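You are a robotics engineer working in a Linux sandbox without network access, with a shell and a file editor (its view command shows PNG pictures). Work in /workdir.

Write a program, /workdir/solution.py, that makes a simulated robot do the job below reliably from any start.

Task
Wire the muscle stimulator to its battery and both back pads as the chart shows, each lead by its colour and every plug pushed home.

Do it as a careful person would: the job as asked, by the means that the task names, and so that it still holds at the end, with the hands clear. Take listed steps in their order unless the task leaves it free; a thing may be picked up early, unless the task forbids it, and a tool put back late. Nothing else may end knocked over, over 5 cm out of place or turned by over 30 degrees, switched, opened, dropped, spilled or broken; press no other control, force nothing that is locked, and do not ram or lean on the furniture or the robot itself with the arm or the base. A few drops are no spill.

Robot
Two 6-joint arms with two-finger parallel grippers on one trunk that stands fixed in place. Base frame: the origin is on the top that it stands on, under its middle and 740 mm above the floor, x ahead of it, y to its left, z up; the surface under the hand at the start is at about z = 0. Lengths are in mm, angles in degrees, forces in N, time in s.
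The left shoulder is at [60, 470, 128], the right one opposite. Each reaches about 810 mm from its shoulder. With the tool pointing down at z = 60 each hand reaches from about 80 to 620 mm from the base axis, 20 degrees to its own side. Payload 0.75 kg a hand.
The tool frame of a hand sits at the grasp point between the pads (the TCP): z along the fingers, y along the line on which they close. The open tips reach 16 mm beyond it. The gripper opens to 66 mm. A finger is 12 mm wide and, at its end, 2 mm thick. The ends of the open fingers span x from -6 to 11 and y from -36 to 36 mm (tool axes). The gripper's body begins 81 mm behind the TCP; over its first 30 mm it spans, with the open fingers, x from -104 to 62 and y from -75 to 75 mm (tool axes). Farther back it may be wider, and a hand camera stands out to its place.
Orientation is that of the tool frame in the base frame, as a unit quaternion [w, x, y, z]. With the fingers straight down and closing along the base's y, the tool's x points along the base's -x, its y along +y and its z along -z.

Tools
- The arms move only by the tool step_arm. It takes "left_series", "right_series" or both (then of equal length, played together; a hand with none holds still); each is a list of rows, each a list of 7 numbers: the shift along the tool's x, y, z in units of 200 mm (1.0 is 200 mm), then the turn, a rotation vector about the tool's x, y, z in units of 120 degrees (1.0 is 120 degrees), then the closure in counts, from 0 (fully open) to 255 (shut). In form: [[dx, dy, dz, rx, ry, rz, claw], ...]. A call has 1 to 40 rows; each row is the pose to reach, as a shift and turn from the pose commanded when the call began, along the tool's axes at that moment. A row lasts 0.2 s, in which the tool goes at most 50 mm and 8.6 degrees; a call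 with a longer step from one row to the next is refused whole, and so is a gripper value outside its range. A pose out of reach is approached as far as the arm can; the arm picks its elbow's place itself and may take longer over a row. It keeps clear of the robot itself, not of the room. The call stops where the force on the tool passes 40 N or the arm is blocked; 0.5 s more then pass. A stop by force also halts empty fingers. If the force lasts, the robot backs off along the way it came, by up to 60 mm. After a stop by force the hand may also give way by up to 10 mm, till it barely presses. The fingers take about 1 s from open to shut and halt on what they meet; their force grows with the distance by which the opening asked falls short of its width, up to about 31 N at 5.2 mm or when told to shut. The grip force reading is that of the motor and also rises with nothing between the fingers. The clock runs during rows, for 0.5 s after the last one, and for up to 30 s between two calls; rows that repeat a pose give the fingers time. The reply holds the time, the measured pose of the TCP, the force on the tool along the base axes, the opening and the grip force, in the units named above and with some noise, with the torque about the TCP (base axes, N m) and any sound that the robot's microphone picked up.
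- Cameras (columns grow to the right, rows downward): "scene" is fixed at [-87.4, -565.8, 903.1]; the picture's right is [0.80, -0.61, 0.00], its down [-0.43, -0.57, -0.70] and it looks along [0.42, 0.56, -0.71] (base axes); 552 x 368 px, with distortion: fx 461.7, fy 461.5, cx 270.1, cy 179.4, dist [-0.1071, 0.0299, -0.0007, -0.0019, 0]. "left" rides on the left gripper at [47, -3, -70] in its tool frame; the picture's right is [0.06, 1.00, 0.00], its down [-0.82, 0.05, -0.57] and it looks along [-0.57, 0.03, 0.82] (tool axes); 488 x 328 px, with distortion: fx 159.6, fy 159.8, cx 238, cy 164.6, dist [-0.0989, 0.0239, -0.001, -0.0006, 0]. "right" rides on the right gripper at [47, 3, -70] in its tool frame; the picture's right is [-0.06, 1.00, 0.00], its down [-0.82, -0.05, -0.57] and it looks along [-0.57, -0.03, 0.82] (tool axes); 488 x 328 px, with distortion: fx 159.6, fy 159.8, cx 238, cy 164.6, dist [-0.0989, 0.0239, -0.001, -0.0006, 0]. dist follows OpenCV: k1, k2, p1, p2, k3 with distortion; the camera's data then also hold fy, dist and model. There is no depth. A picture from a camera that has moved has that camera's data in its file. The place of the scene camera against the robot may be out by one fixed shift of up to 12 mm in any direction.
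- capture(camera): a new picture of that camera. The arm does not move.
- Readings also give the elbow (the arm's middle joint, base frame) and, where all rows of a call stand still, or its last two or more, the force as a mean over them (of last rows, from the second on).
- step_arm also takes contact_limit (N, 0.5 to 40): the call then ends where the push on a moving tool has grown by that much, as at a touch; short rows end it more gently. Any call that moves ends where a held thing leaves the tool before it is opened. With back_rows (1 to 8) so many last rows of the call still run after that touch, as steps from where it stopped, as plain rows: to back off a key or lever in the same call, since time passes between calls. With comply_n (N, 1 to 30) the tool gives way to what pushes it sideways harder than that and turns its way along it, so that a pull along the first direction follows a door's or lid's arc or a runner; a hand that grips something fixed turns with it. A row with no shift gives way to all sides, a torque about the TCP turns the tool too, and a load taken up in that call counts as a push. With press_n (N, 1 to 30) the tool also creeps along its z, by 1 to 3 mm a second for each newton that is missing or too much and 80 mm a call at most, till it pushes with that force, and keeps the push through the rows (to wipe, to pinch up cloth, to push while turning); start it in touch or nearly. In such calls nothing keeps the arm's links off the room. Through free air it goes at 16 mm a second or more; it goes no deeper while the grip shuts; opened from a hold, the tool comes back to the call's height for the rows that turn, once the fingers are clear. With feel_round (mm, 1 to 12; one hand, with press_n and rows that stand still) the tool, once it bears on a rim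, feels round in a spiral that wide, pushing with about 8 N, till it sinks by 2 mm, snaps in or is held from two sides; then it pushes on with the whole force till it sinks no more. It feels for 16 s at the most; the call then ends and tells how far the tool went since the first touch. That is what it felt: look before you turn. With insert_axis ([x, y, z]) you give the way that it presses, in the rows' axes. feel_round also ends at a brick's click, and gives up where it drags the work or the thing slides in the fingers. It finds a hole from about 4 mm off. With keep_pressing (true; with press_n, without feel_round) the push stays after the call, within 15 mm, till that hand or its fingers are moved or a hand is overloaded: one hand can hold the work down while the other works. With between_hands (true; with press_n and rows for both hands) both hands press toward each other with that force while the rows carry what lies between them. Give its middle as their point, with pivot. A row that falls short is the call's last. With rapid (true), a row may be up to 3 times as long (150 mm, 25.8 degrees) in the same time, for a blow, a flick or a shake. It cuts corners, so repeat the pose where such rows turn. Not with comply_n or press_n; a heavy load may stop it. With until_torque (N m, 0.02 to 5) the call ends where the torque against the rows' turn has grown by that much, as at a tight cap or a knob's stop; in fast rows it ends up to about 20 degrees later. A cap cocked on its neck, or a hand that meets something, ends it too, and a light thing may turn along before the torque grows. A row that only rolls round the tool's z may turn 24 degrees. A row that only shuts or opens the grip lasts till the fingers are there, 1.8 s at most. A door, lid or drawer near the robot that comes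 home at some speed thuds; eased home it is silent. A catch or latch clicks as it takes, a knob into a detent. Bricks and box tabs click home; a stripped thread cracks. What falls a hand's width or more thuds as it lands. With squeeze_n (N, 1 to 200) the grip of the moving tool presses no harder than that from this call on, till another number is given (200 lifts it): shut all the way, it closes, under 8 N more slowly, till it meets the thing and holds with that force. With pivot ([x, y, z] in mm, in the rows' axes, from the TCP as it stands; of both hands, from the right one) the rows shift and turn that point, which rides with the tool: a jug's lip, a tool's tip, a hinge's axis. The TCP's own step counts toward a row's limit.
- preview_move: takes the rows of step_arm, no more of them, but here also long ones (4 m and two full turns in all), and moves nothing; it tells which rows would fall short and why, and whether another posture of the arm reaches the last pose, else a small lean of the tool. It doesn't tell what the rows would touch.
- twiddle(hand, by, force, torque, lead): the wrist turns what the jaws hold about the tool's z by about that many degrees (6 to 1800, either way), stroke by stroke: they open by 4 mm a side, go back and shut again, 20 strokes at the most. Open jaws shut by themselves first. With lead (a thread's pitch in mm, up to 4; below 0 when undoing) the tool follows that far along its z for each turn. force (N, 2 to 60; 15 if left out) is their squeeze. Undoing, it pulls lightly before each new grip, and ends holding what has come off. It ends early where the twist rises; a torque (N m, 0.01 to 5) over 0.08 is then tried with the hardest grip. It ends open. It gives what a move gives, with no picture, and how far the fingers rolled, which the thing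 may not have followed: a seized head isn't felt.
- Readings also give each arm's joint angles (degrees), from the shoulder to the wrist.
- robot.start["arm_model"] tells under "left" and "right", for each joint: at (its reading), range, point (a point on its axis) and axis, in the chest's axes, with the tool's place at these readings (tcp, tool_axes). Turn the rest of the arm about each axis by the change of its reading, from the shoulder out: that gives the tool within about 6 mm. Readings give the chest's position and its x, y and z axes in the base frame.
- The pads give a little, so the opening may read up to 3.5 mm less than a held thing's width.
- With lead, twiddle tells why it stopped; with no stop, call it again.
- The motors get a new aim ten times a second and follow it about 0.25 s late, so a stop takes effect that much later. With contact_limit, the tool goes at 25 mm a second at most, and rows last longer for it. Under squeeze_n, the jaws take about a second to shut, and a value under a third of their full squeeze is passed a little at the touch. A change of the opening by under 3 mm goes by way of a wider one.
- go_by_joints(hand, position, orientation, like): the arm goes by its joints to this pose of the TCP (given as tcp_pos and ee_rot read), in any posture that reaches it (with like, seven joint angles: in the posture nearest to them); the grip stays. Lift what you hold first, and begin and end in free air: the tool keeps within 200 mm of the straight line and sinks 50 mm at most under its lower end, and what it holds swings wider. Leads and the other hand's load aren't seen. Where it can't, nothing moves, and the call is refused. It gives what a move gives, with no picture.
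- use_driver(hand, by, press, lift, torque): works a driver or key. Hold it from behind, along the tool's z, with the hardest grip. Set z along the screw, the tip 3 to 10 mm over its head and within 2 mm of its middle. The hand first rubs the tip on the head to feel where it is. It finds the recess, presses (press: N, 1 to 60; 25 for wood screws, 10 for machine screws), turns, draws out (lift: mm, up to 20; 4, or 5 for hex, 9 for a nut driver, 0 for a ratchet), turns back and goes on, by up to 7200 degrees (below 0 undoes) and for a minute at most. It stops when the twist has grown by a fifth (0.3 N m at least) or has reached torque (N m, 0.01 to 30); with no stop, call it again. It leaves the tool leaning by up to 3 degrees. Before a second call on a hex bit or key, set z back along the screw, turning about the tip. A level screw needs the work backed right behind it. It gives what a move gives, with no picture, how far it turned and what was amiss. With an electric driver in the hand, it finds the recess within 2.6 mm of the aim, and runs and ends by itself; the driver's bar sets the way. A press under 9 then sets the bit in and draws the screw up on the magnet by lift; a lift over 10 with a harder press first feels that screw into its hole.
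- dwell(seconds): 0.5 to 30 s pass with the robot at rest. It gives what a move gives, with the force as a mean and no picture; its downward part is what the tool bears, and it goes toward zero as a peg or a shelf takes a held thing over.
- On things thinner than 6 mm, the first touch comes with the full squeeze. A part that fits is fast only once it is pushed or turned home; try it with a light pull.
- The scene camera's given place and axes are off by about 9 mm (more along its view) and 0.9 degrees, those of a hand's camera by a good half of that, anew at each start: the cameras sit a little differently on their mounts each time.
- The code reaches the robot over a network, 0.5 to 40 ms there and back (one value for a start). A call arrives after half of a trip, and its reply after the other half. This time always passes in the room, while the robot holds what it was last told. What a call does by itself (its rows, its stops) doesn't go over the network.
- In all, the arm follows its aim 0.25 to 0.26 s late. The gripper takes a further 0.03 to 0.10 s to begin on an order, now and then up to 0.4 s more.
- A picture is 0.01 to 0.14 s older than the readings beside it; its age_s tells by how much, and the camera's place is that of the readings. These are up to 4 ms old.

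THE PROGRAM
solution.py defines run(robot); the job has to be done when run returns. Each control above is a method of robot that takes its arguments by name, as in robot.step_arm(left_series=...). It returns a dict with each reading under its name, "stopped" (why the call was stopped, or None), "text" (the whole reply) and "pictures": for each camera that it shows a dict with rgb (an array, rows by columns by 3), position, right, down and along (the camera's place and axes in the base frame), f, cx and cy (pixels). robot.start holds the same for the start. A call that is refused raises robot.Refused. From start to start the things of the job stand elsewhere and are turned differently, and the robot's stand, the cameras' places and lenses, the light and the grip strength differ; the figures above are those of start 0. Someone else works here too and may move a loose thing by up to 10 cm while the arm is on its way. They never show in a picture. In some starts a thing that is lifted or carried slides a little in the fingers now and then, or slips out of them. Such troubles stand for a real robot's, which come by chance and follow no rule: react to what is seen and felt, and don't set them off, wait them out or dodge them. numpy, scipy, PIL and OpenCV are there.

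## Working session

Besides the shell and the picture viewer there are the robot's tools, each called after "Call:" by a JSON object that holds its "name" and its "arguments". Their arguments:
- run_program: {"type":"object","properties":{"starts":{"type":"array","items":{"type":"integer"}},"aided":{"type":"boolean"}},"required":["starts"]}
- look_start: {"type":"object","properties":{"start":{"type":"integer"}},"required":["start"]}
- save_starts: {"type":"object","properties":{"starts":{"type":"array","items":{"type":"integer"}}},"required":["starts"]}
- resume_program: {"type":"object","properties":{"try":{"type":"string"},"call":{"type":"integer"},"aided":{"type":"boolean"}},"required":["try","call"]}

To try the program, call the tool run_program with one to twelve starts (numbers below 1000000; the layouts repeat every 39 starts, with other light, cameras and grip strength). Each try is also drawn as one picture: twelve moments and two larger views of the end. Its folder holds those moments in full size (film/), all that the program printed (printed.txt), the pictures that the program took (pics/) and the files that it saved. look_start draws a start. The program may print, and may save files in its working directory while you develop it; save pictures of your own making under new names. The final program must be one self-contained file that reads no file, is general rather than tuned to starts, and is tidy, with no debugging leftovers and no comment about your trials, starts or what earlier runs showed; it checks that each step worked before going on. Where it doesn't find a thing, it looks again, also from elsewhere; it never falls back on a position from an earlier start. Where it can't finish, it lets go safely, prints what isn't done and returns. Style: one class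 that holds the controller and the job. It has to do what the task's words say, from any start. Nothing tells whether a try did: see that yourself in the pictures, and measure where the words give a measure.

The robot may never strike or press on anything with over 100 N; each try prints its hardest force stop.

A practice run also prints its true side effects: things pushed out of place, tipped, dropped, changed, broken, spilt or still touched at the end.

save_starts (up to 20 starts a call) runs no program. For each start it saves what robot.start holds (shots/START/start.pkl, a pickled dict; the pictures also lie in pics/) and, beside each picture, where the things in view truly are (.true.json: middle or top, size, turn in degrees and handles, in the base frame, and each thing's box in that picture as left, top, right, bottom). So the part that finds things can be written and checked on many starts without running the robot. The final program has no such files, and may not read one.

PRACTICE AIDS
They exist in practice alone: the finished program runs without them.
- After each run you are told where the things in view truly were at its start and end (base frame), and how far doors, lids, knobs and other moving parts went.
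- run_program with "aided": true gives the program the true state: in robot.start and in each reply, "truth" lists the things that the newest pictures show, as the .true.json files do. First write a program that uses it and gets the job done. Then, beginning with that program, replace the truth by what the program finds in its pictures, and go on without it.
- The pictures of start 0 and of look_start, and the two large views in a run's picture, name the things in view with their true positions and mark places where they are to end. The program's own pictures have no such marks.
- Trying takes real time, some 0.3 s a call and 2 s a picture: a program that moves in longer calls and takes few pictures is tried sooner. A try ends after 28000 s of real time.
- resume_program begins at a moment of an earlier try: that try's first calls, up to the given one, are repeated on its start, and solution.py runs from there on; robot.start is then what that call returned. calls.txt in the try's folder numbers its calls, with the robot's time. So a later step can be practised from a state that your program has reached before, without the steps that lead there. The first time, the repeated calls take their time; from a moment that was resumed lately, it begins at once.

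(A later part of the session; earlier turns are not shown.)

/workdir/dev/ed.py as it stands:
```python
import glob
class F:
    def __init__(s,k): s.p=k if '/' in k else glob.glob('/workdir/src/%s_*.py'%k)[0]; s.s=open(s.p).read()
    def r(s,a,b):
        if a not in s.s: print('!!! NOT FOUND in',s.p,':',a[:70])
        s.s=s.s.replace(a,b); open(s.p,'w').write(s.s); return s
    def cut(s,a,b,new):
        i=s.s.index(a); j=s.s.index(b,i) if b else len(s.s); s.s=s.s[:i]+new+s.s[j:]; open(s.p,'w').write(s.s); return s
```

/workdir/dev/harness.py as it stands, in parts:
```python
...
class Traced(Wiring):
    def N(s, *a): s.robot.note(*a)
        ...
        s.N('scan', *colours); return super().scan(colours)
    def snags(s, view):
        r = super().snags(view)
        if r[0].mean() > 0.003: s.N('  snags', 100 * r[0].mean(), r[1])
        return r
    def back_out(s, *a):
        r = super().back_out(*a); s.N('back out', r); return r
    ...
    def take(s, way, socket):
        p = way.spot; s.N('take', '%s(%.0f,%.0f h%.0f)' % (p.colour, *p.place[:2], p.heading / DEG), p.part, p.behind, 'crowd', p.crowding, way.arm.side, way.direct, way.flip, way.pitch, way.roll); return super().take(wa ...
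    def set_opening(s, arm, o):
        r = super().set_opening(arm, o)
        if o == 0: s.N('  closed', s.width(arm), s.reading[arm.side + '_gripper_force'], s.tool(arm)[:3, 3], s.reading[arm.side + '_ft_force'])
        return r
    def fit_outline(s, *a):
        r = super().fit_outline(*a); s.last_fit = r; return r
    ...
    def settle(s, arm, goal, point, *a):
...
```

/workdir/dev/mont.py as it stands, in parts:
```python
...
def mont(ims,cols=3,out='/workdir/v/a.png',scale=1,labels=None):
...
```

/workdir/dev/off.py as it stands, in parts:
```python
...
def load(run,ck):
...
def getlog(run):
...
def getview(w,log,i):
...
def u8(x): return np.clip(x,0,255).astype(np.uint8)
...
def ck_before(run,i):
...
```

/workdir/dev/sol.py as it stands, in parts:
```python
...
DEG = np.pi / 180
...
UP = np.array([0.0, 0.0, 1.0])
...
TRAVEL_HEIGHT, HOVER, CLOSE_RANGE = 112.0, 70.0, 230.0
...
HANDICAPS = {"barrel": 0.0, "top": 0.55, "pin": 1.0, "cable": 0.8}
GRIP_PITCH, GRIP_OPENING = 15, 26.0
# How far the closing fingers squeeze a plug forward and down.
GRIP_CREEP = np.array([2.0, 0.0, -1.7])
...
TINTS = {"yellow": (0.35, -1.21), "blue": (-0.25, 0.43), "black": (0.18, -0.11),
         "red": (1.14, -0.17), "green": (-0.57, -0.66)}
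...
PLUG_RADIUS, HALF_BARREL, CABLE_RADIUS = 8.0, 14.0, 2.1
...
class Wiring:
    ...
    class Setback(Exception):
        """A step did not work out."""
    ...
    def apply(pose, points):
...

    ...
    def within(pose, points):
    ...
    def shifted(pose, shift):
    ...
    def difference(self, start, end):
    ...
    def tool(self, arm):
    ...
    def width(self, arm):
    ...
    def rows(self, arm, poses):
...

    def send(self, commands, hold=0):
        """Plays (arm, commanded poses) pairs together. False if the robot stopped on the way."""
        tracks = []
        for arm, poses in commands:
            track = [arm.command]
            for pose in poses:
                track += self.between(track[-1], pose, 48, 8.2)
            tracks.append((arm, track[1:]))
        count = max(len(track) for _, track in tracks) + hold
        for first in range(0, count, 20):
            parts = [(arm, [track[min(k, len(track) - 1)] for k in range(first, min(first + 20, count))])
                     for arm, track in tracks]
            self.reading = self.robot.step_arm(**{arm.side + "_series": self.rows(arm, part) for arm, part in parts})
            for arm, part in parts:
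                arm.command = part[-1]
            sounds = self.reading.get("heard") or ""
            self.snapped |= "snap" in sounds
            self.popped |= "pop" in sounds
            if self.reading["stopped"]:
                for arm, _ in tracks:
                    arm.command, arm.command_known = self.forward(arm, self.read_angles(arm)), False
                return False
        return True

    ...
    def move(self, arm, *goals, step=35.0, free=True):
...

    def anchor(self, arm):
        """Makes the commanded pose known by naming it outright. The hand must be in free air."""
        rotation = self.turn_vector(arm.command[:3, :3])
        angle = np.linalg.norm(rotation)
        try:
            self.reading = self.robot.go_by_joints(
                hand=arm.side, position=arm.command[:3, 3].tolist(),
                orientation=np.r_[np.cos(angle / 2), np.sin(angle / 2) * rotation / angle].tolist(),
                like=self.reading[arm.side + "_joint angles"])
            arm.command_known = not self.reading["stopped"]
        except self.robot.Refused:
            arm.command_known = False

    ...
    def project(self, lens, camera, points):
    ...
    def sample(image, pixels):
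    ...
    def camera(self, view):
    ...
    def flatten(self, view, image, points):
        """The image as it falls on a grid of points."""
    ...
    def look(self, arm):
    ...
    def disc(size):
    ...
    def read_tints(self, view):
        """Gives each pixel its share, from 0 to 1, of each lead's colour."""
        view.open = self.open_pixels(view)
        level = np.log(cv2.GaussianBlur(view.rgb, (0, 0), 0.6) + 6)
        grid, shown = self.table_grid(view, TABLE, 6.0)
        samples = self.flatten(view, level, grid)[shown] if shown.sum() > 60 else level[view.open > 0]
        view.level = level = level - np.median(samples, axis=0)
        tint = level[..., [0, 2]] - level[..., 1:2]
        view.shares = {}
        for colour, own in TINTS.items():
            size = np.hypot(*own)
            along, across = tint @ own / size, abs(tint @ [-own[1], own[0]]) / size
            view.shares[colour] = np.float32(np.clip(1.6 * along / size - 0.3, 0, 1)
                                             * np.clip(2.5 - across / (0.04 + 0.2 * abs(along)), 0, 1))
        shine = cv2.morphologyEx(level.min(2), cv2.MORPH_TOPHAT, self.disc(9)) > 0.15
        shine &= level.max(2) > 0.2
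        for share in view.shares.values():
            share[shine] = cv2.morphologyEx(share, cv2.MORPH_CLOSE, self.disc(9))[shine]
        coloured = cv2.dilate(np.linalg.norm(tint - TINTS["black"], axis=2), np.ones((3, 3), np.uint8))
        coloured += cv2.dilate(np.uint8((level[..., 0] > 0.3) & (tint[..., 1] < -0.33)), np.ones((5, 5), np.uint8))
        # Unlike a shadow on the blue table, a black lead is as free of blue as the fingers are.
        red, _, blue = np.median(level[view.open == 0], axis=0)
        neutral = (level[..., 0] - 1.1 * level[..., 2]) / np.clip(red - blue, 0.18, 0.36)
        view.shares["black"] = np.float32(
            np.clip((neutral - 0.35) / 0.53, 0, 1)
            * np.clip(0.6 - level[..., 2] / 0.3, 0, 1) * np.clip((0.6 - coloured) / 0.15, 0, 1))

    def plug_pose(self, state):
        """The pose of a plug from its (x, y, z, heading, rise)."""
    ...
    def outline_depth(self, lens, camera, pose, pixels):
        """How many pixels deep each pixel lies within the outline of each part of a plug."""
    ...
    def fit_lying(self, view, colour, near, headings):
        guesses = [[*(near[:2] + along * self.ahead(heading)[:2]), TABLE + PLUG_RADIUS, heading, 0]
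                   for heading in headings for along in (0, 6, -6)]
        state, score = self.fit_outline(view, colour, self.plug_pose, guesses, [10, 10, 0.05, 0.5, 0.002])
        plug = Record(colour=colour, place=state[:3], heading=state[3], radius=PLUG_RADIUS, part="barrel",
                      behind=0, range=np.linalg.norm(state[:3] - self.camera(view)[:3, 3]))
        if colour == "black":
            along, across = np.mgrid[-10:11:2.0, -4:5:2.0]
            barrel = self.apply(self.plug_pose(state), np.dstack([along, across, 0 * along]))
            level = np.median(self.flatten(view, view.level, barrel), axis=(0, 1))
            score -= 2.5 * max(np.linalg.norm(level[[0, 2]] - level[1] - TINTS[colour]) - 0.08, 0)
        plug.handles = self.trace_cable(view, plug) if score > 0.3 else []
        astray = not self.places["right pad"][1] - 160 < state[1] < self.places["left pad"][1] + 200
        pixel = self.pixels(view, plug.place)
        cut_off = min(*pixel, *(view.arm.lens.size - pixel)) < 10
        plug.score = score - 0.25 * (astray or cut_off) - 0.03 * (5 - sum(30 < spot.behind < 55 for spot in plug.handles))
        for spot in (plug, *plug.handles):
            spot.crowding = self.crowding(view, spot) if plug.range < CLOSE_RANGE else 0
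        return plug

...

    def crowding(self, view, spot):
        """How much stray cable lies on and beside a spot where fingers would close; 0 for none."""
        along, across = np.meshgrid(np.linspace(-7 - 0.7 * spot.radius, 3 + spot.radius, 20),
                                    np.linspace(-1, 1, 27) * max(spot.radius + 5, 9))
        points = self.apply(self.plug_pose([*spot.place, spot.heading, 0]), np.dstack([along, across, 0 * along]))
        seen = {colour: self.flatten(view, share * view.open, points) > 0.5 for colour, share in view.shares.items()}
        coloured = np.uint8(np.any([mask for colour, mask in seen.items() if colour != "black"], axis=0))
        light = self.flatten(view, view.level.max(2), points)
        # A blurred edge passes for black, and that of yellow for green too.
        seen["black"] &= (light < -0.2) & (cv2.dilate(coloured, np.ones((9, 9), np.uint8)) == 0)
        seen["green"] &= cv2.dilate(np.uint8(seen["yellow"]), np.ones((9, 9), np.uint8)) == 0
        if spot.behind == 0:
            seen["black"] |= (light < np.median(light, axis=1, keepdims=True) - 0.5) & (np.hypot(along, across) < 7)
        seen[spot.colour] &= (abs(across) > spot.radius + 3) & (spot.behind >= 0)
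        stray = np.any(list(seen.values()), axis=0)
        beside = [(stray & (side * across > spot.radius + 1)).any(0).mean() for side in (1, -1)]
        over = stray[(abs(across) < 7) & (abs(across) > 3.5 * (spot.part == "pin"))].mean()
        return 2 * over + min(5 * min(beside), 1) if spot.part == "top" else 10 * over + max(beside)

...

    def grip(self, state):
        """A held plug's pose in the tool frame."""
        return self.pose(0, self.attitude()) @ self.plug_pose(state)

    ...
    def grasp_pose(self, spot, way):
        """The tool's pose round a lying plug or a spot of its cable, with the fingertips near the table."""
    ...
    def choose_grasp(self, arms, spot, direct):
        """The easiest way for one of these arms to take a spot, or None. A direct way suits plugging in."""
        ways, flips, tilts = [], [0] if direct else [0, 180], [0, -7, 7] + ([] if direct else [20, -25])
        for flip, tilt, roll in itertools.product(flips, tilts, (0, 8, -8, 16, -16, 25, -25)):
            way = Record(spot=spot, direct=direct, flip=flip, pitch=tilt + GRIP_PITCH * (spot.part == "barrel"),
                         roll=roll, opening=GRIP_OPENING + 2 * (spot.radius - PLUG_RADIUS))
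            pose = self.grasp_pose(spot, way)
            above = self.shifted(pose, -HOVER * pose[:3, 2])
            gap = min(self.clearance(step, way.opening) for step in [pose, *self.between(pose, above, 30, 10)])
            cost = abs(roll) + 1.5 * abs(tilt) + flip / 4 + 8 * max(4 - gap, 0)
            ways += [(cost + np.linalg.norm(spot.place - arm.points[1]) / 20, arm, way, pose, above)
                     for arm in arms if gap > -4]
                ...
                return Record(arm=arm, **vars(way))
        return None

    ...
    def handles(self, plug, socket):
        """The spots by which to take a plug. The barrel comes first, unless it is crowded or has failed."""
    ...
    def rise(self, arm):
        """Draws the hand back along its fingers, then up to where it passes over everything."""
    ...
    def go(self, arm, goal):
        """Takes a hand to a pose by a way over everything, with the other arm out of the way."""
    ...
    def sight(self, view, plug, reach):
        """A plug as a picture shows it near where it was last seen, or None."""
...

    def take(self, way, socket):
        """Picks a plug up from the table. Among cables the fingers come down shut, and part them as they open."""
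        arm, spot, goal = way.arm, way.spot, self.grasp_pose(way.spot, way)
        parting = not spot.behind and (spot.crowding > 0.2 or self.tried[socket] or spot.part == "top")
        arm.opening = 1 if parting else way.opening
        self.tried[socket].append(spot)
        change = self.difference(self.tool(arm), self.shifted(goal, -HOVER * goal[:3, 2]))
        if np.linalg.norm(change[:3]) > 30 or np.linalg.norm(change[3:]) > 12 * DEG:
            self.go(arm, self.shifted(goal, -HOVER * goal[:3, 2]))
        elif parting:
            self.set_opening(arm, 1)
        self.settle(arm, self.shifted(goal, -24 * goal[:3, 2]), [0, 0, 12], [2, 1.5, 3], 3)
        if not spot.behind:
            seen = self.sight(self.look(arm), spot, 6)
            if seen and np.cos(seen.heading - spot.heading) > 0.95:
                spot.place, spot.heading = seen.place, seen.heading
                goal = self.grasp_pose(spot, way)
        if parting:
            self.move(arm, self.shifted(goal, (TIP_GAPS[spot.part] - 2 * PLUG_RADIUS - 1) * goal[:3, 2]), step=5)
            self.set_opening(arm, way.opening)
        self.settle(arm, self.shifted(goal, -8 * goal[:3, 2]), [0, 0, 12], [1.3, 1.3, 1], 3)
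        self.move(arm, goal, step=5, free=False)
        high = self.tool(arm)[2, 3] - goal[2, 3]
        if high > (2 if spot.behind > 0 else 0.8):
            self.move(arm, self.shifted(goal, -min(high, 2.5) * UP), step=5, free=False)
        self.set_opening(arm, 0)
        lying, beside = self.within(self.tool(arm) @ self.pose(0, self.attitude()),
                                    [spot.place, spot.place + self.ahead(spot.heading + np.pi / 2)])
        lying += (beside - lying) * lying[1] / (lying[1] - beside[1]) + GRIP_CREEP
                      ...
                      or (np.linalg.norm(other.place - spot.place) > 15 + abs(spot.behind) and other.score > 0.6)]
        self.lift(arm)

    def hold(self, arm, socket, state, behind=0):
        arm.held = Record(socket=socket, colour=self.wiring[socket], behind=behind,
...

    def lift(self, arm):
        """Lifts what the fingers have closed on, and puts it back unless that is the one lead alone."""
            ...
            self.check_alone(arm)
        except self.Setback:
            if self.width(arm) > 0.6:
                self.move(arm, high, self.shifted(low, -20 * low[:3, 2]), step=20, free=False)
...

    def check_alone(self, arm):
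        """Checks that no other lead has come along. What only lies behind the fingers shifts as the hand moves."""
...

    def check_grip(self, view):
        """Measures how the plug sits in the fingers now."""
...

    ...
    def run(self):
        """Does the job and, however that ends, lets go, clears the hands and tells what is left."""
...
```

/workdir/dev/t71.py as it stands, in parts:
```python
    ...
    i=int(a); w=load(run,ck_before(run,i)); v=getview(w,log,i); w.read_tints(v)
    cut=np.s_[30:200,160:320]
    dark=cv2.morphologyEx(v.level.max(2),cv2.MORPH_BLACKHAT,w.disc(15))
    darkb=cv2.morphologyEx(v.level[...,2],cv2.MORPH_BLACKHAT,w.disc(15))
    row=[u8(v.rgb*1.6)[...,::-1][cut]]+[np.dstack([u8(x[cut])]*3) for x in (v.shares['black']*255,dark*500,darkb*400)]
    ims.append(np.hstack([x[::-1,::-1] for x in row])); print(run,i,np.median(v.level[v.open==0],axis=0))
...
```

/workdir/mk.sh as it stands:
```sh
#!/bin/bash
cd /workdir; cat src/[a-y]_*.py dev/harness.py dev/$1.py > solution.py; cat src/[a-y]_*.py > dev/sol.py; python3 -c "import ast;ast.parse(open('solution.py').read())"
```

View /workdir/v/a.png

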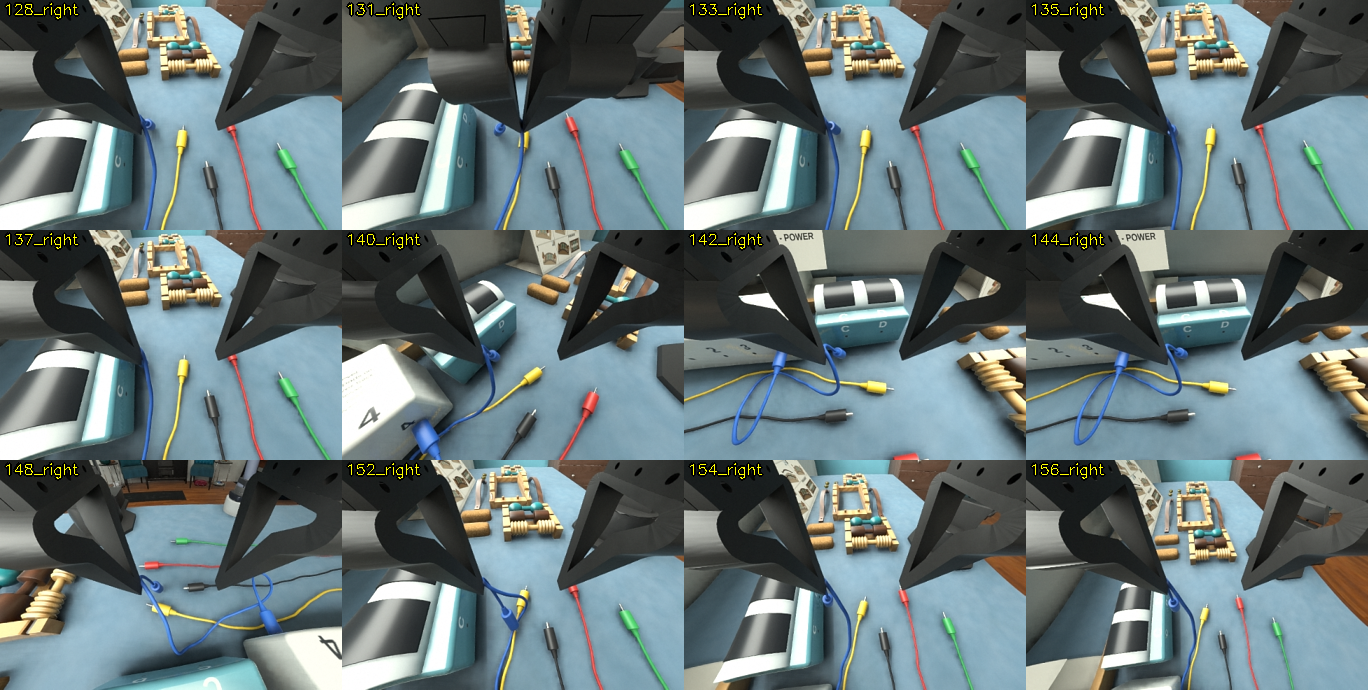

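```bash
cd /workdir/dev; cat > e.py <<'EOF'
from ed import F
F('a').r('GRIP_PITCH, GRIP_OPENING = 15, 26.0\n','GRIP_PITCH, GRIP_OPENING, NARROW_OPENING = 15, 26.0, 21.0\nSOFT_SQUEEZE, FULL_SQUEEZE = 8, 200\n')
F('c').r('def send(self, commands, hold=0):','def send(self, commands, hold=0, **options):'
).r('''            self.reading = self.robot.step_arm(**{arm.side + "_series": self.rows(arm, part) for arm, part in parts})
''','''            series = {arm.side + "_series": self.rows(arm, part) for arm, part in parts}
            self.reading = self.robot.step_arm(**series, **options)
''').r('''    def anchor(self, arm):''','''    def shut(self, arm, squeeze=FULL_SQUEEZE):
        arm.opening = 0
        return self.send([(arm, [arm.command])], 1, squeeze_n=squeeze)

    def anchor(self, arm):''')
F('e').r('''            spot.crowding = self.crowding(view, spot) if plug.range < CLOSE_RANGE else 0
''','''            spot.crowding, spot.apart = self.crowding(view, spot) if plug.range < CLOSE_RANGE else (0, False)
''').cut('    def crowding(self','    def grip(self','''    def leads_at(self, view, points):
        """Which of a grid of points show each lead."""
        seen = {colour: np.uint8(self.flatten(view, share * view.open, points) > 0.5)
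                for colour, share in view.shares.items()}
        # A blurred edge passes for black, and that of yellow for green too.
        seen["green"] &= cv2.dilate(seen["yellow"], self.disc(7)) == 0
        seen = {colour: cv2.morphologyEx(mask, cv2.MORPH_OPEN, np.ones((3, 3), np.uint8)) > 0
                for colour, mask in seen.items()}
        seen["black"] &= self.flatten(view, view.level.max(2), points) < -0.2
        return seen

    def crowding(self, view, spot):
        """How much stray cable lies on and beside a spot where fingers would close, and whether none is near."""
        along, across = np.meshgrid(np.arange(-7 - 0.5 * spot.radius, 9 + spot.radius, 0.8), np.linspace(-17, 17, 43))
        points = self.apply(self.plug_pose([*spot.place, spot.heading, 0]), np.dstack([along, across, 0 * along]))
        seen, light = self.leads_at(view, points), self.flatten(view, view.level.max(2), points)
        if spot.behind == 0:
            seen["black"] |= (light < np.median(light, axis=1, keepdims=True) - 0.5) & (np.hypot(along, across) < 7)
        seen[spot.colour] &= (abs(across) > spot.radius + 3) & (spot.behind >= 0)
        near = np.any(list(seen.values()), axis=0)
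        length = np.count_nonzero(along[0] < 3 + spot.radius)
        stray, across = (near & (abs(across) < max(spot.radius + 5, 9)))[:, :length], across[:, :length]
        beside = [(stray & (side * across > spot.radius + 1)).any(0).mean() for side in (1, -1)]
        over = stray[(abs(across) < 7) & (abs(across) > 3.5 * (spot.part == "pin"))].mean()
        crowding = 2 * over + min(5 * min(beside), 1) if spot.part == "top" else 10 * over + max(beside)
        return crowding, near.sum() < 5

    def snags(self, view):
        """Where round the fingertips each of the other leads shows, and which of them lie on the held barrel."""
        self.read_tints(view)
        held, mount = view.arm.held, self.mount(view.arm)
        x, y = np.mgrid[-14:28:0.6, -14:14:0.6]
        points = np.dstack([x, y, 8 + 0 * x])
        seen = self.leads_at(view, self.apply(self.camera(view) @ np.linalg.inv(mount), points))
        pixels = self.project(view.arm.lens, mount, points)
        wide = cv2.morphologyEx(view.shares["black"] * view.open, cv2.MORPH_OPEN, self.disc(17))
        seen["black"] &= self.sample(cv2.dilate(wide, self.disc(13)), pixels) < 0.5
        others = np.dstack([mask for colour, mask in seen.items() if colour != held.colour])
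        depth = self.outline_depth(view.arm.lens, mount, self.grip(held.state), pixels.reshape(-1, 2))[0]
        return others, others[depth.reshape(x.shape) > 2].sum(0) * (held.behind == 0) > 25

''')
F('f').r('''            way = Record(spot=spot, direct=direct, flip=flip, pitch=tilt + GRIP_PITCH * (spot.part == "barrel"),
                         roll=roll, opening=GRIP_OPENING + 2 * (spot.radius - PLUG_RADIUS))
''','''            way = Record(spot=spot, direct=direct, flip=flip, pitch=tilt + GRIP_PITCH * (spot.part == "barrel"),
                         roll=roll, opening=opening + 2 * (spot.radius - PLUG_RADIUS))
''').r('''        for flip, tilt, roll in itertools''','''        opening = GRIP_OPENING if spot.apart or spot.behind else NARROW_OPENING
        for flip, tilt, roll in itertools''').cut('    def take(self','        lying, beside =','''    def take(self, way, socket):
        """Picks a plug up from the table.

        Among other leads the fingers come down shut and part them as they open, and they hold softly
        until it is clear that they have caught none of them.
        """
        arm, spot, goal = way.arm, way.spot, self.grasp_pose(way.spot, way)
        self.tried[socket].append(spot)
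        change = self.difference(self.tool(arm), self.shifted(goal, -HOVER * goal[:3, 2]))
        arm.opening = way.opening
        if np.linalg.norm(change[:3]) > 30 or np.linalg.norm(change[3:]) > 12 * DEG:
            self.go(arm, self.shifted(goal, -HOVER * goal[:3, 2]))
        if not spot.apart and not spot.behind:
            self.set_opening(arm, 1)
        self.settle(arm, self.shifted(goal, -23 * goal[:3, 2]), [0, 0, 12], [2, 1.5, 3], 3)
        if arm.opening != way.opening:
            self.set_opening(arm, way.opening)
        seen = not spot.behind and self.sight(self.look(arm), spot, 6)
        if seen and np.cos(seen.heading - spot.heading) > 0.95:
            spot.place, spot.heading, spot.apart = seen.place, seen.heading, spot.apart and seen.apart
            goal = self.grasp_pose(spot, way)
        self.settle(arm, self.shifted(goal, -8 * goal[:3, 2]), [0, 0, 12], [1.3, 1.3, 1], 3)
        self.move(arm, goal, step=5, free=False)
        high = self.tool(arm)[2, 3] - goal[2, 3]
        if high > (2 if spot.part == "cable" else 0.8):
            self.move(arm, self.shifted(goal, -min(high, 2.5) * UP), step=5, free=False)
        self.shut(arm, FULL_SQUEEZE if spot.apart else SOFT_SQUEEZE)
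''').r('''        self.lift(arm)

    def hold''','''        self.lift(arm, spot.apart and not spot.behind)
        if way.direct and not spot.apart:
            self.shut(arm)

    def hold''').cut('    def lift(self','        except self.Setback:\n            if self.width(arm) > 0.6','''    def lift(self, arm, apart):
        """Lifts what the fingers have closed on, and puts it back unless that is the one lead alone."""
        low = self.tool(arm)
        self.rise(arm)
        high, view = self.tool(arm), self.look(arm)
        try:
            self.check_grip(view)
            if not apart:
                self.check_alone(arm, view)
''').cut('    def check_alone(self','    def check_grip','''    def check_alone(self, arm, view):
        """Checks that no other lead has come along. What only lies behind the fingers shifts as the hand moves."""
        pose, suspects = self.tool(arm), True
        aside = np.sign(self.within(pose, arm.points[0])[1]) * pose[:3, 1]
        ahead = np.cross(pose[:3, 1], UP)
        for shift in (None, 25 * aside, 20 * aside + 25 * ahead, 25 * UP - 15 * ahead):
            if shift is not None:
                self.move(arm, self.shifted(pose, shift), step=15, free=False)
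                view = self.look(arm)
                self.check_grip(view)
            seen, on_barrel = self.snags(view)
            if (seen & suspects).sum((0, 1)).max() < 30:
                return
            suspects = (cv2.dilate(np.uint8(seen & suspects), self.disc(7)) > 0) | on_barrel
        raise self.Setback("another lead was caught in the fingers")

''').r('''        self.set_opening(arm, 0)
''','''        self.shut(arm)
''')
F('./harness.py').cut('    def snags(s','    def back_out','''    def snags(s, view):
        r = super().snags(view); s.N('  snags', r[0].sum((0, 1)), r[1].any()); return r
''').cut('    def set_opening','    def fit_outline','''    def shut(s, arm, *a):
        r = super().shut(arm, *a)
        s.N('  closed', s.width(arm), s.reading[arm.side + '_gripper_force'], s.tool(arm)[:3, 3], s.reading[arm.side + '_ft_force'], *a)
        return r
''').r("p.crowding, way.arm.side","p.crowding, 'apart' if p.apart else 'NEAR', way.arm.side")
EOF
python3 e.py; cd ..; ./mk.sh x3; cd dev; cat > t77.py <<'EOF'
from off import *
T=pickle.load(open('takes.pkl','rb')); run=None; R=[]
for t in T:
    if t['behind']: continue
    if t['run']!=run: run=t['run']; log=getlog(run)
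    w=load(run,ck_before(run,t['i'])); v=getview(w,log,t['hover']); w.read_tints(v)
    p=w.fit_lying(v,t['col'],np.array(t['place']),[t['h']*DEG])
    a,b=np.mgrid[35:-45:-.7,30:-30:-.7]; pts=w.apply(w.plug_pose([*p.place,p.heading,0]),np.dstack([a,b,0*a]))
    R.append((t,p.crowding,p.apart,p.handles[0].crowding if p.handles else 0,u8(w.flatten(v,v.rgb,pts)*1.3)[...,::-1].copy()))
pickle.dump(R,open('crowd.pkl','wb'))
EOF
time python3 t77.py; cat > t78.py <<'EOF'
from off import *
R=pickle.load(open('crowd.pkl','rb')); print(len(R),np.mean([r[2] for r in R])); ims=[]
for t,c,ap,top,im in sorted(R,key=lambda r:-r[1]):
    if not ap or 'anot' in t['verdict']:
        im=np.vstack([0*im[:22],im]); cv2.putText(im,f"{t['run'][2]}.{t['run'][9:]}:{t['i']}"+(' S' if 'anot' in t['verdict'] else ''),(0,9),0,.35,(0,255,255)); cv2.putText(im,f"{c:.1f} t{top:.1f} {'A' if ap else ''}",(0,20),0,.35,(0,255,255)); ims.append(im)
mont(ims,18)
EOF
python3 t78.py
```

```text
469 0.6162046908315565
real	1m49.990s
user	1m42.519s
sys	0m2.211s
```

View /workdir/v/a.png

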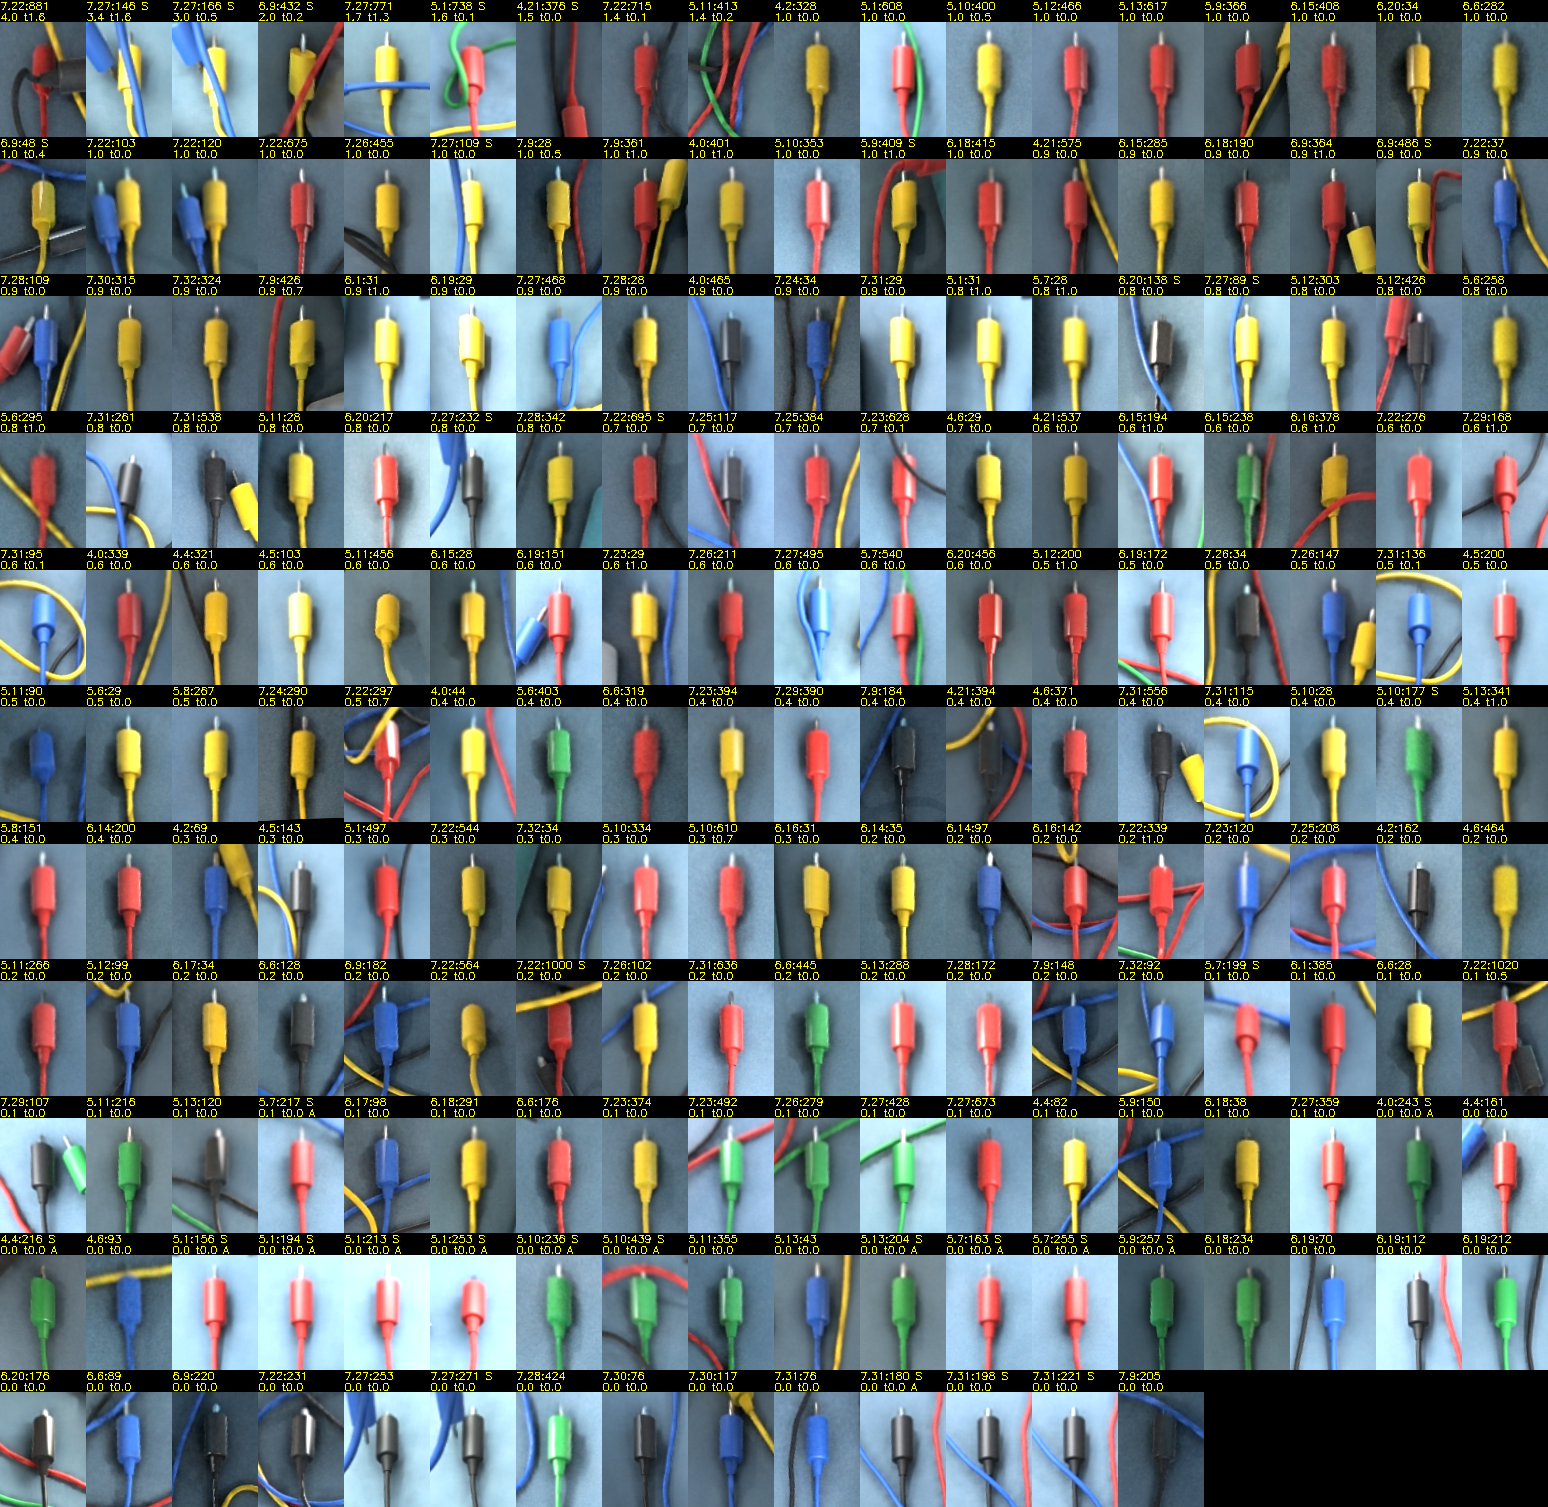

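```bash
cd /workdir/dev; cat > e.py <<'EOF'
from ed import F
F('e').cut('    def leads_at(self','    def crowding(self','''    def lead_masks(self, view):
        """For each lead, 1 at the pixels that surely show it."""
        def solid(mask):
            return cv2.morphologyEx(np.uint8(mask), cv2.MORPH_OPEN, np.ones((3, 3), np.uint8))

        def around(mask, size):
            return cv2.distanceTransform(np.uint8(mask == 0), cv2.DIST_L2, 3) <= size

        masks = {colour: share * view.open > 0.5 for colour, share in view.shares.items()}
        # Colour bleeds: the edge of yellow passes for green, and a shadow beside a coloured lead for black.
        masks["green"] &= ~around(masks["yellow"], 3)
        black = solid(masks.pop("black")) & (view.level.max(2) < -0.2)
        masks = {colour: solid(mask) for colour, mask in masks.items()}
        black &= ~around(cv2.erode(black, self.disc(21)), 18)
        masks["black"] = black & around(solid(black & ~around(sum(masks.values()), 5.5)), 16)
        return {colour: np.float32(mask) for colour, mask in masks.items()}

''').r('''        seen, light = self.leads_at(view, points), self.flatten(view, view.level.max(2), points)
''','''        seen = {colour: self.flatten(view, mask, points) > 0.5 for colour, mask in view.leads.items()}
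        light = self.flatten(view, view.level.max(2), points)
''').r('9 + spot.radius, 0.8)','10 + 2 * spot.radius, 0.8)').cut('''        points = np.dstack([x, y, 8 + 0 * x])''','''        depth = self.outline_depth(view.arm''','''        pixels = self.project(view.arm.lens, mount, np.dstack([x, y, 8 + 0 * x]))
        others = np.dstack([self.sample(mask, pixels) > 0.5 for colour, mask in view.leads.items()
                            if colour != held.colour])
''').r('''np.clip((0.6 - coloured) / 0.15, 0, 1))
''','''np.clip((0.6 - coloured) / 0.15, 0, 1))
        view.leads = self.lead_masks(view)
''')
EOF
python3 e.py; cd ..; ./mk.sh x3; cd dev; python3 t77.py; python3 t78.py
```

```text
469 0.7334754797441365
```

View /workdir/v/a.png

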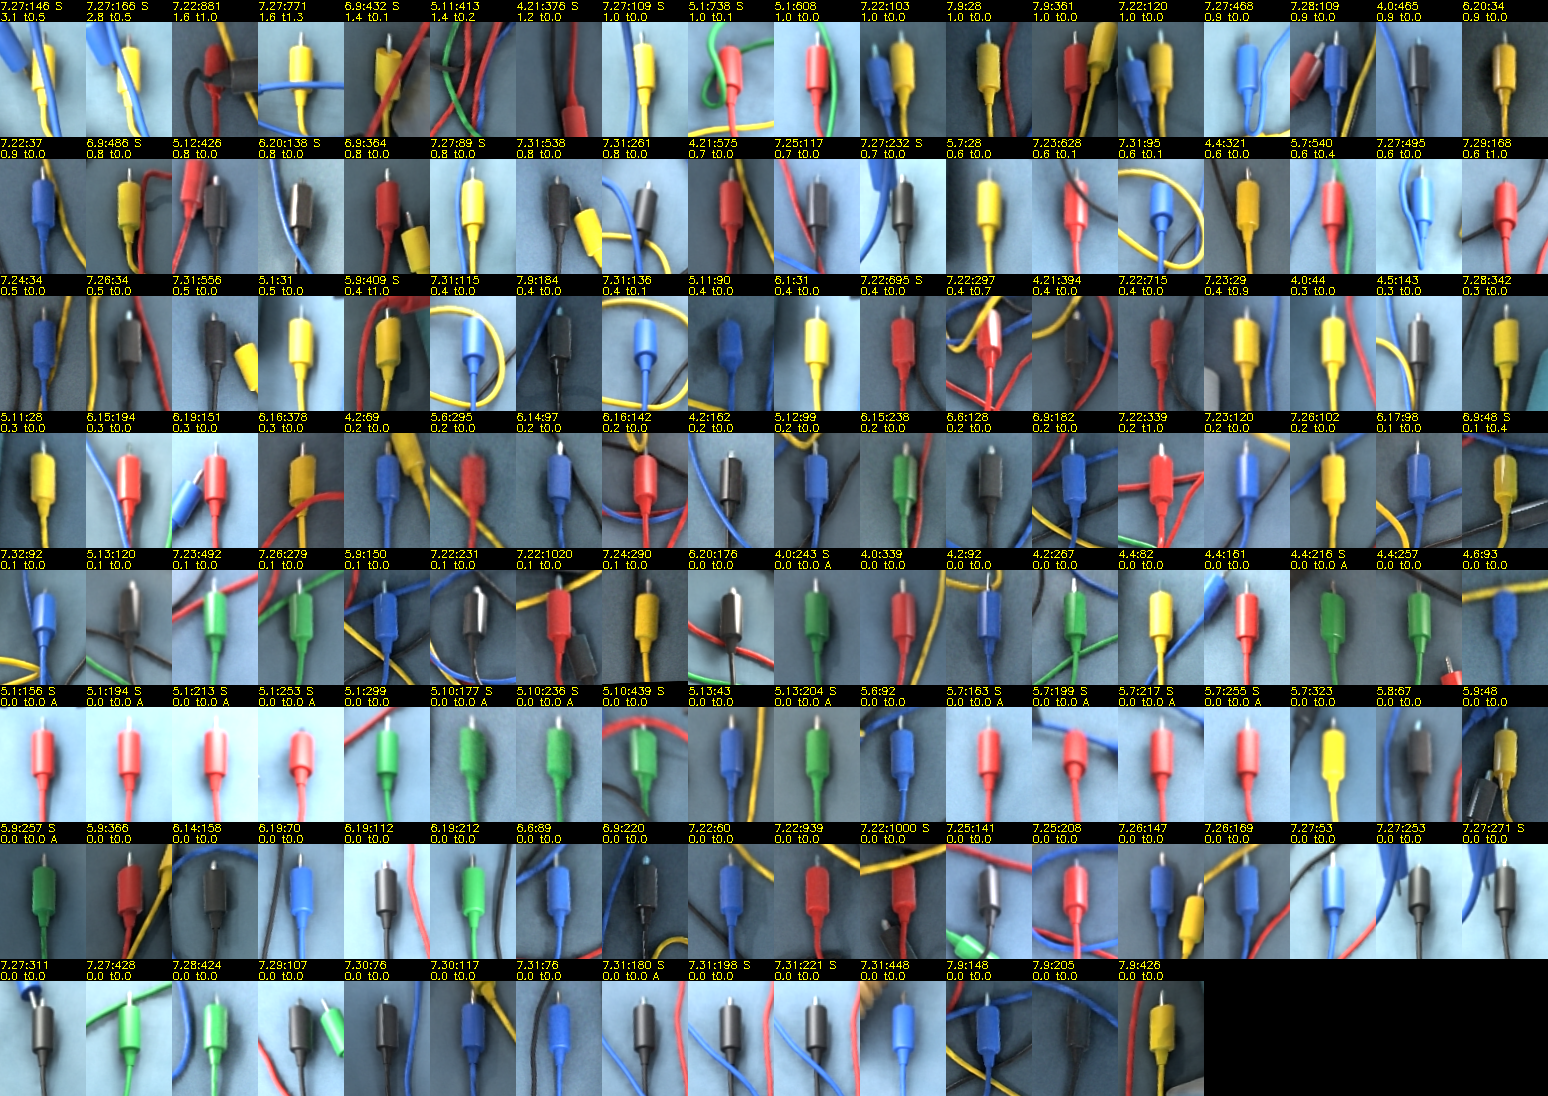

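```bash
cd /workdir/dev; cat > e.py <<'EOF'
from ed import F
F('e').r('''        masks = {colour: solid(mask) for colour, mask in masks.items()}
''','''        masks = {colour: cv2.medianBlur(np.uint8(mask), 3) for colour, mask in masks.items()}
''')
EOF
python3 e.py; cd ..; ./mk.sh x3; cd dev; python3 t77.py; cat > t79.py <<'EOF'
from off import *
R=pickle.load(open('crowd.pkl','rb')); print(len(R),np.mean([r[2] for r in R])); ims=[]
def busy(im):
    g=np.log(cv2.GaussianBlur(np.float32(im),(0,0),1)+10); e=np.abs(cv2.Laplacian(g,-1,ksize=3)).max(2)[14:66]
    return np.sort(np.r_[e[:,19:26].ravel(),e[:,60:67].ravel(),e[:9,26:35].ravel(),e[:9,51:60].ravel()])[-60:].mean()
for t,c,ap,top,im in sorted([r for r in R if r[2]],key=lambda r:-busy(r[4]))[:72]:
        im=np.vstack([0*im[:12],im]); cv2.putText(im,f"{t['run'][2]}.{t['run'][9:]}:{t['i']}"+(' S' if 'anot' in t['verdict'] else ''),(0,9),0,.35,(0,255,255)); ims.append(im)
T=pickle.load(open('takes.pkl','rb')); AP={(r[0]['run'],r[0]['i']):r[2] for r in R}; run=None; out=[]
for t in T:
    if t['width']<0.6 or len(t['lifts'])<2: continue
    if t['run']!=run: run=t['run']; log=getlog(run); w=load(run,ck_before(run,t['i']))
    sus=True; A=[]
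    for i in t['lifts']:
        v=getview(w,log,i); v.arm.held=Record(colour=t['col'],behind=t['behind'],state=np.array([1,0,-11,0,-.26]))
        seen,ob=w.snags(v); A.append((seen&sus).sum((0,1)).max())
        if A[-1]<30: break
        sus=(cv2.dilate(np.uint8(seen&sus),w.disc(7))>0)|ob
    else:
        im=u8(v.rgb[60:180,195:281]*1.3)[::-1,::-1,::-1].copy(); cv2.putText(im,f"{run[2]}.{run[9:]}:{t['lifts'][0]}",(0,9),0,.35,(0,255,255)); cv2.putText(im,f"{A[-1]} {'A' if AP.get((run,t['i'])) else ''}",(0,20),0,.35,(0,255,255)); ims.append(im)
mont(ims,18)
EOF
python3 t79.py
```

```text
469 0.7313432835820896
```

View /workdir/v/a.png

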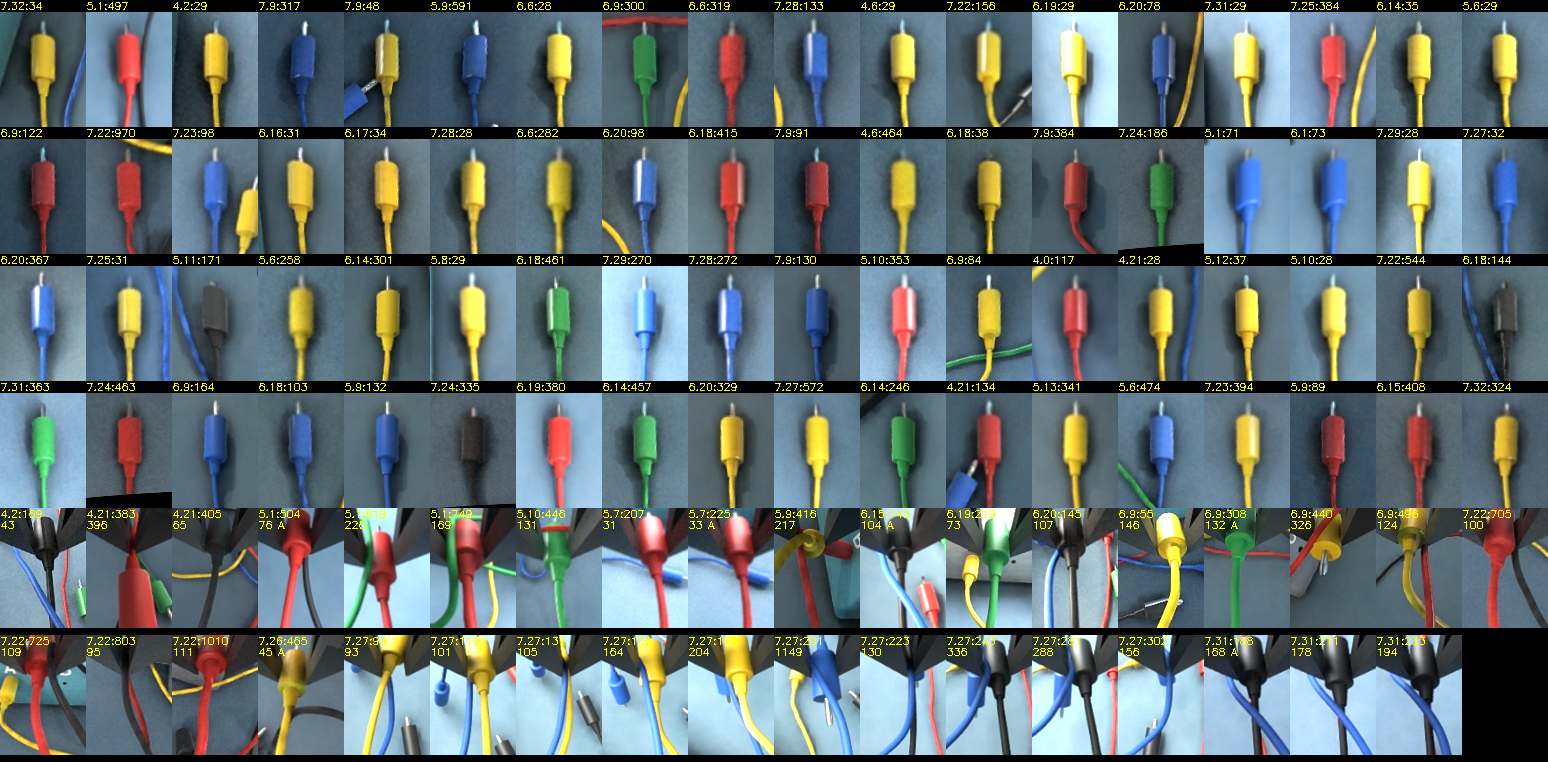

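```bash
cd /workdir/dev; sed -i "s/for x in (v.shares\['black'\]\*255,dark\*500,darkb\*400)/for x in (v.shares['black']*255,(v.level.max(2)<-.2)*255,v.leads['black']*155+100*sum(v.leads.values()))/; s/cut=np.s_\[30:200,160:320\]/cut=np.s_[30:170,180:300]/" t71.py; python3 t71.py 015_start1:497 017_start26:455 465 017_start22:695 715 016_start20:34 015_start7:28 015_start1:31 >/dev/null
```

```text
(no output)
```

View /workdir/v/a.png

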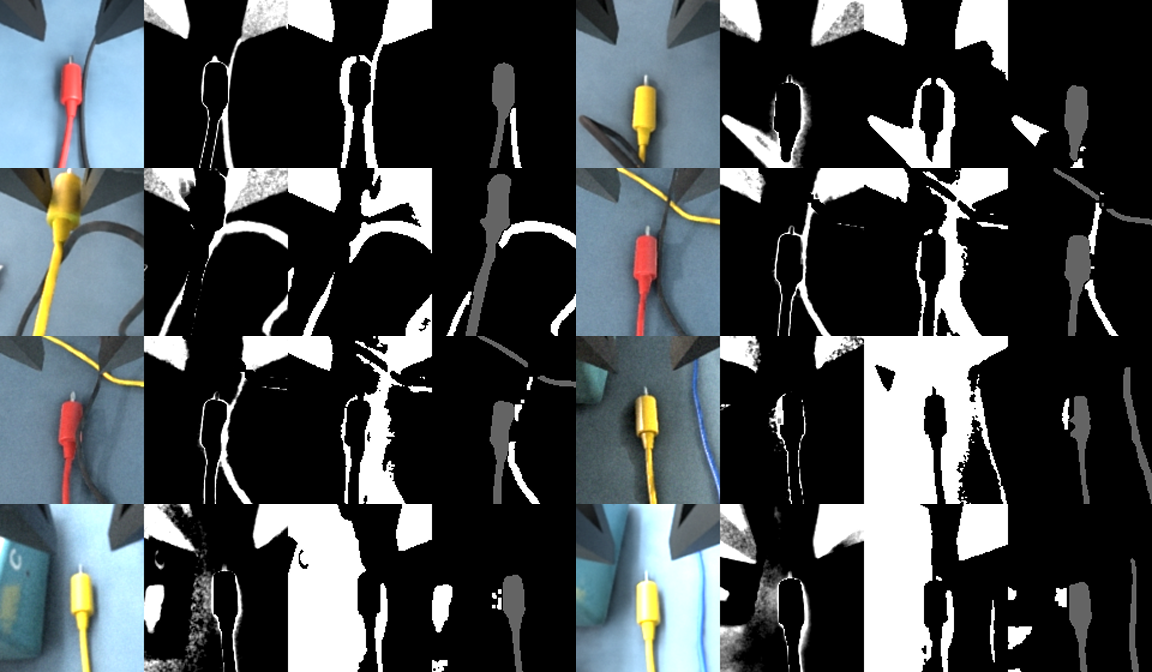

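```bash
cd /workdir/dev; cat > e.py <<'EOF'
from ed import F
F('e').cut('    def lead_masks(self','    def crowding(self','''    def lead_masks(self, view):
        """For each lead, 1 at the pixels that surely show it."""
        def clean(mask):
            return cv2.medianBlur(np.float32(mask), 3)

        def around(mask, size):
            return cv2.distanceTransform(np.uint8(mask == 0), cv2.DIST_L2, 3) <= size

        masks = {colour: clean(share * view.open > 0.5) for colour, share in view.shares.items()}
        # Colour bleeds: the edge of yellow passes for green, and a shadow beside a coloured lead for black.
        masks["green"] *= ~around(masks["yellow"], 3)
        light = view.level.max(2)
        black = masks.pop("black") * (light < -0.2)
        lines = (cv2.morphologyEx(light, cv2.MORPH_BLACKHAT, self.disc(21)) > 0.2) & ~around(sum(masks.values()), 5.5)
        return {**masks, "black": clean(black * around(clean(black * lines), 16))}

''')
F('f').r('''            if not apart:
                self.check_alone(arm, view)
''','''            self.check_alone(arm, view, ["black"] if apart else TINTS)
''').r('''    def check_alone(self, arm, view):
        """Checks that no other lead has come along. What only lies behind the fingers shifts as the hand moves."""
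        pose, suspects = self.tool(arm), True
''','''    def check_alone(self, arm, view, colours):
        """Checks that none of these leads has come along. What only lies behind the fingers shifts as they move."""
        pose, suspects = self.tool(arm), [colour in colours and colour != arm.held.colour for colour in TINTS]
''').r('''        """Lifts what the fingers have closed on, and puts it back unless that is the one lead alone."""''','''        """Lifts what the fingers have closed on, and puts it back unless that is the one lead alone.

        Beside a plug that seemed to lie apart, only the black lead can have been overlooked.
        """''')
F('e').r('''        others = np.dstack([self.sample(mask, pixels) > 0.5 for colour, mask in view.leads.items()
                            if colour != held.colour])
''','''        seen = np.dstack([self.sample(view.leads[colour], pixels) > 0.5 for colour in TINTS])
''').r('return others, others[depth','return seen, seen[depth').r('each of the other leads shows','each of the leads shows')
EOF
python3 e.py; cd ..; ./mk.sh x3; cd dev; sed -i "s/sus=True; A/sus=[c!=t['col'] for c in TINTS]; A/; s/\[:72\]/[:36]/" t79.py; python3 t77.py; python3 t79.py; cp ../v/a.png ../v/b.png; sed -i "s/if not ap or 'anot' in t\['verdict'\]:/if c>.25:/" t78.py; python3 t78.py; python3 -c "
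import cv2,numpy as np
cv2.imwrite('../v/a.png',np.vstack([cv2.imread('../v/a.png'),cv2.imread('../v/b.png')]))"
```

```text
469 0.7185501066098081
469 0.7185501066098081
```

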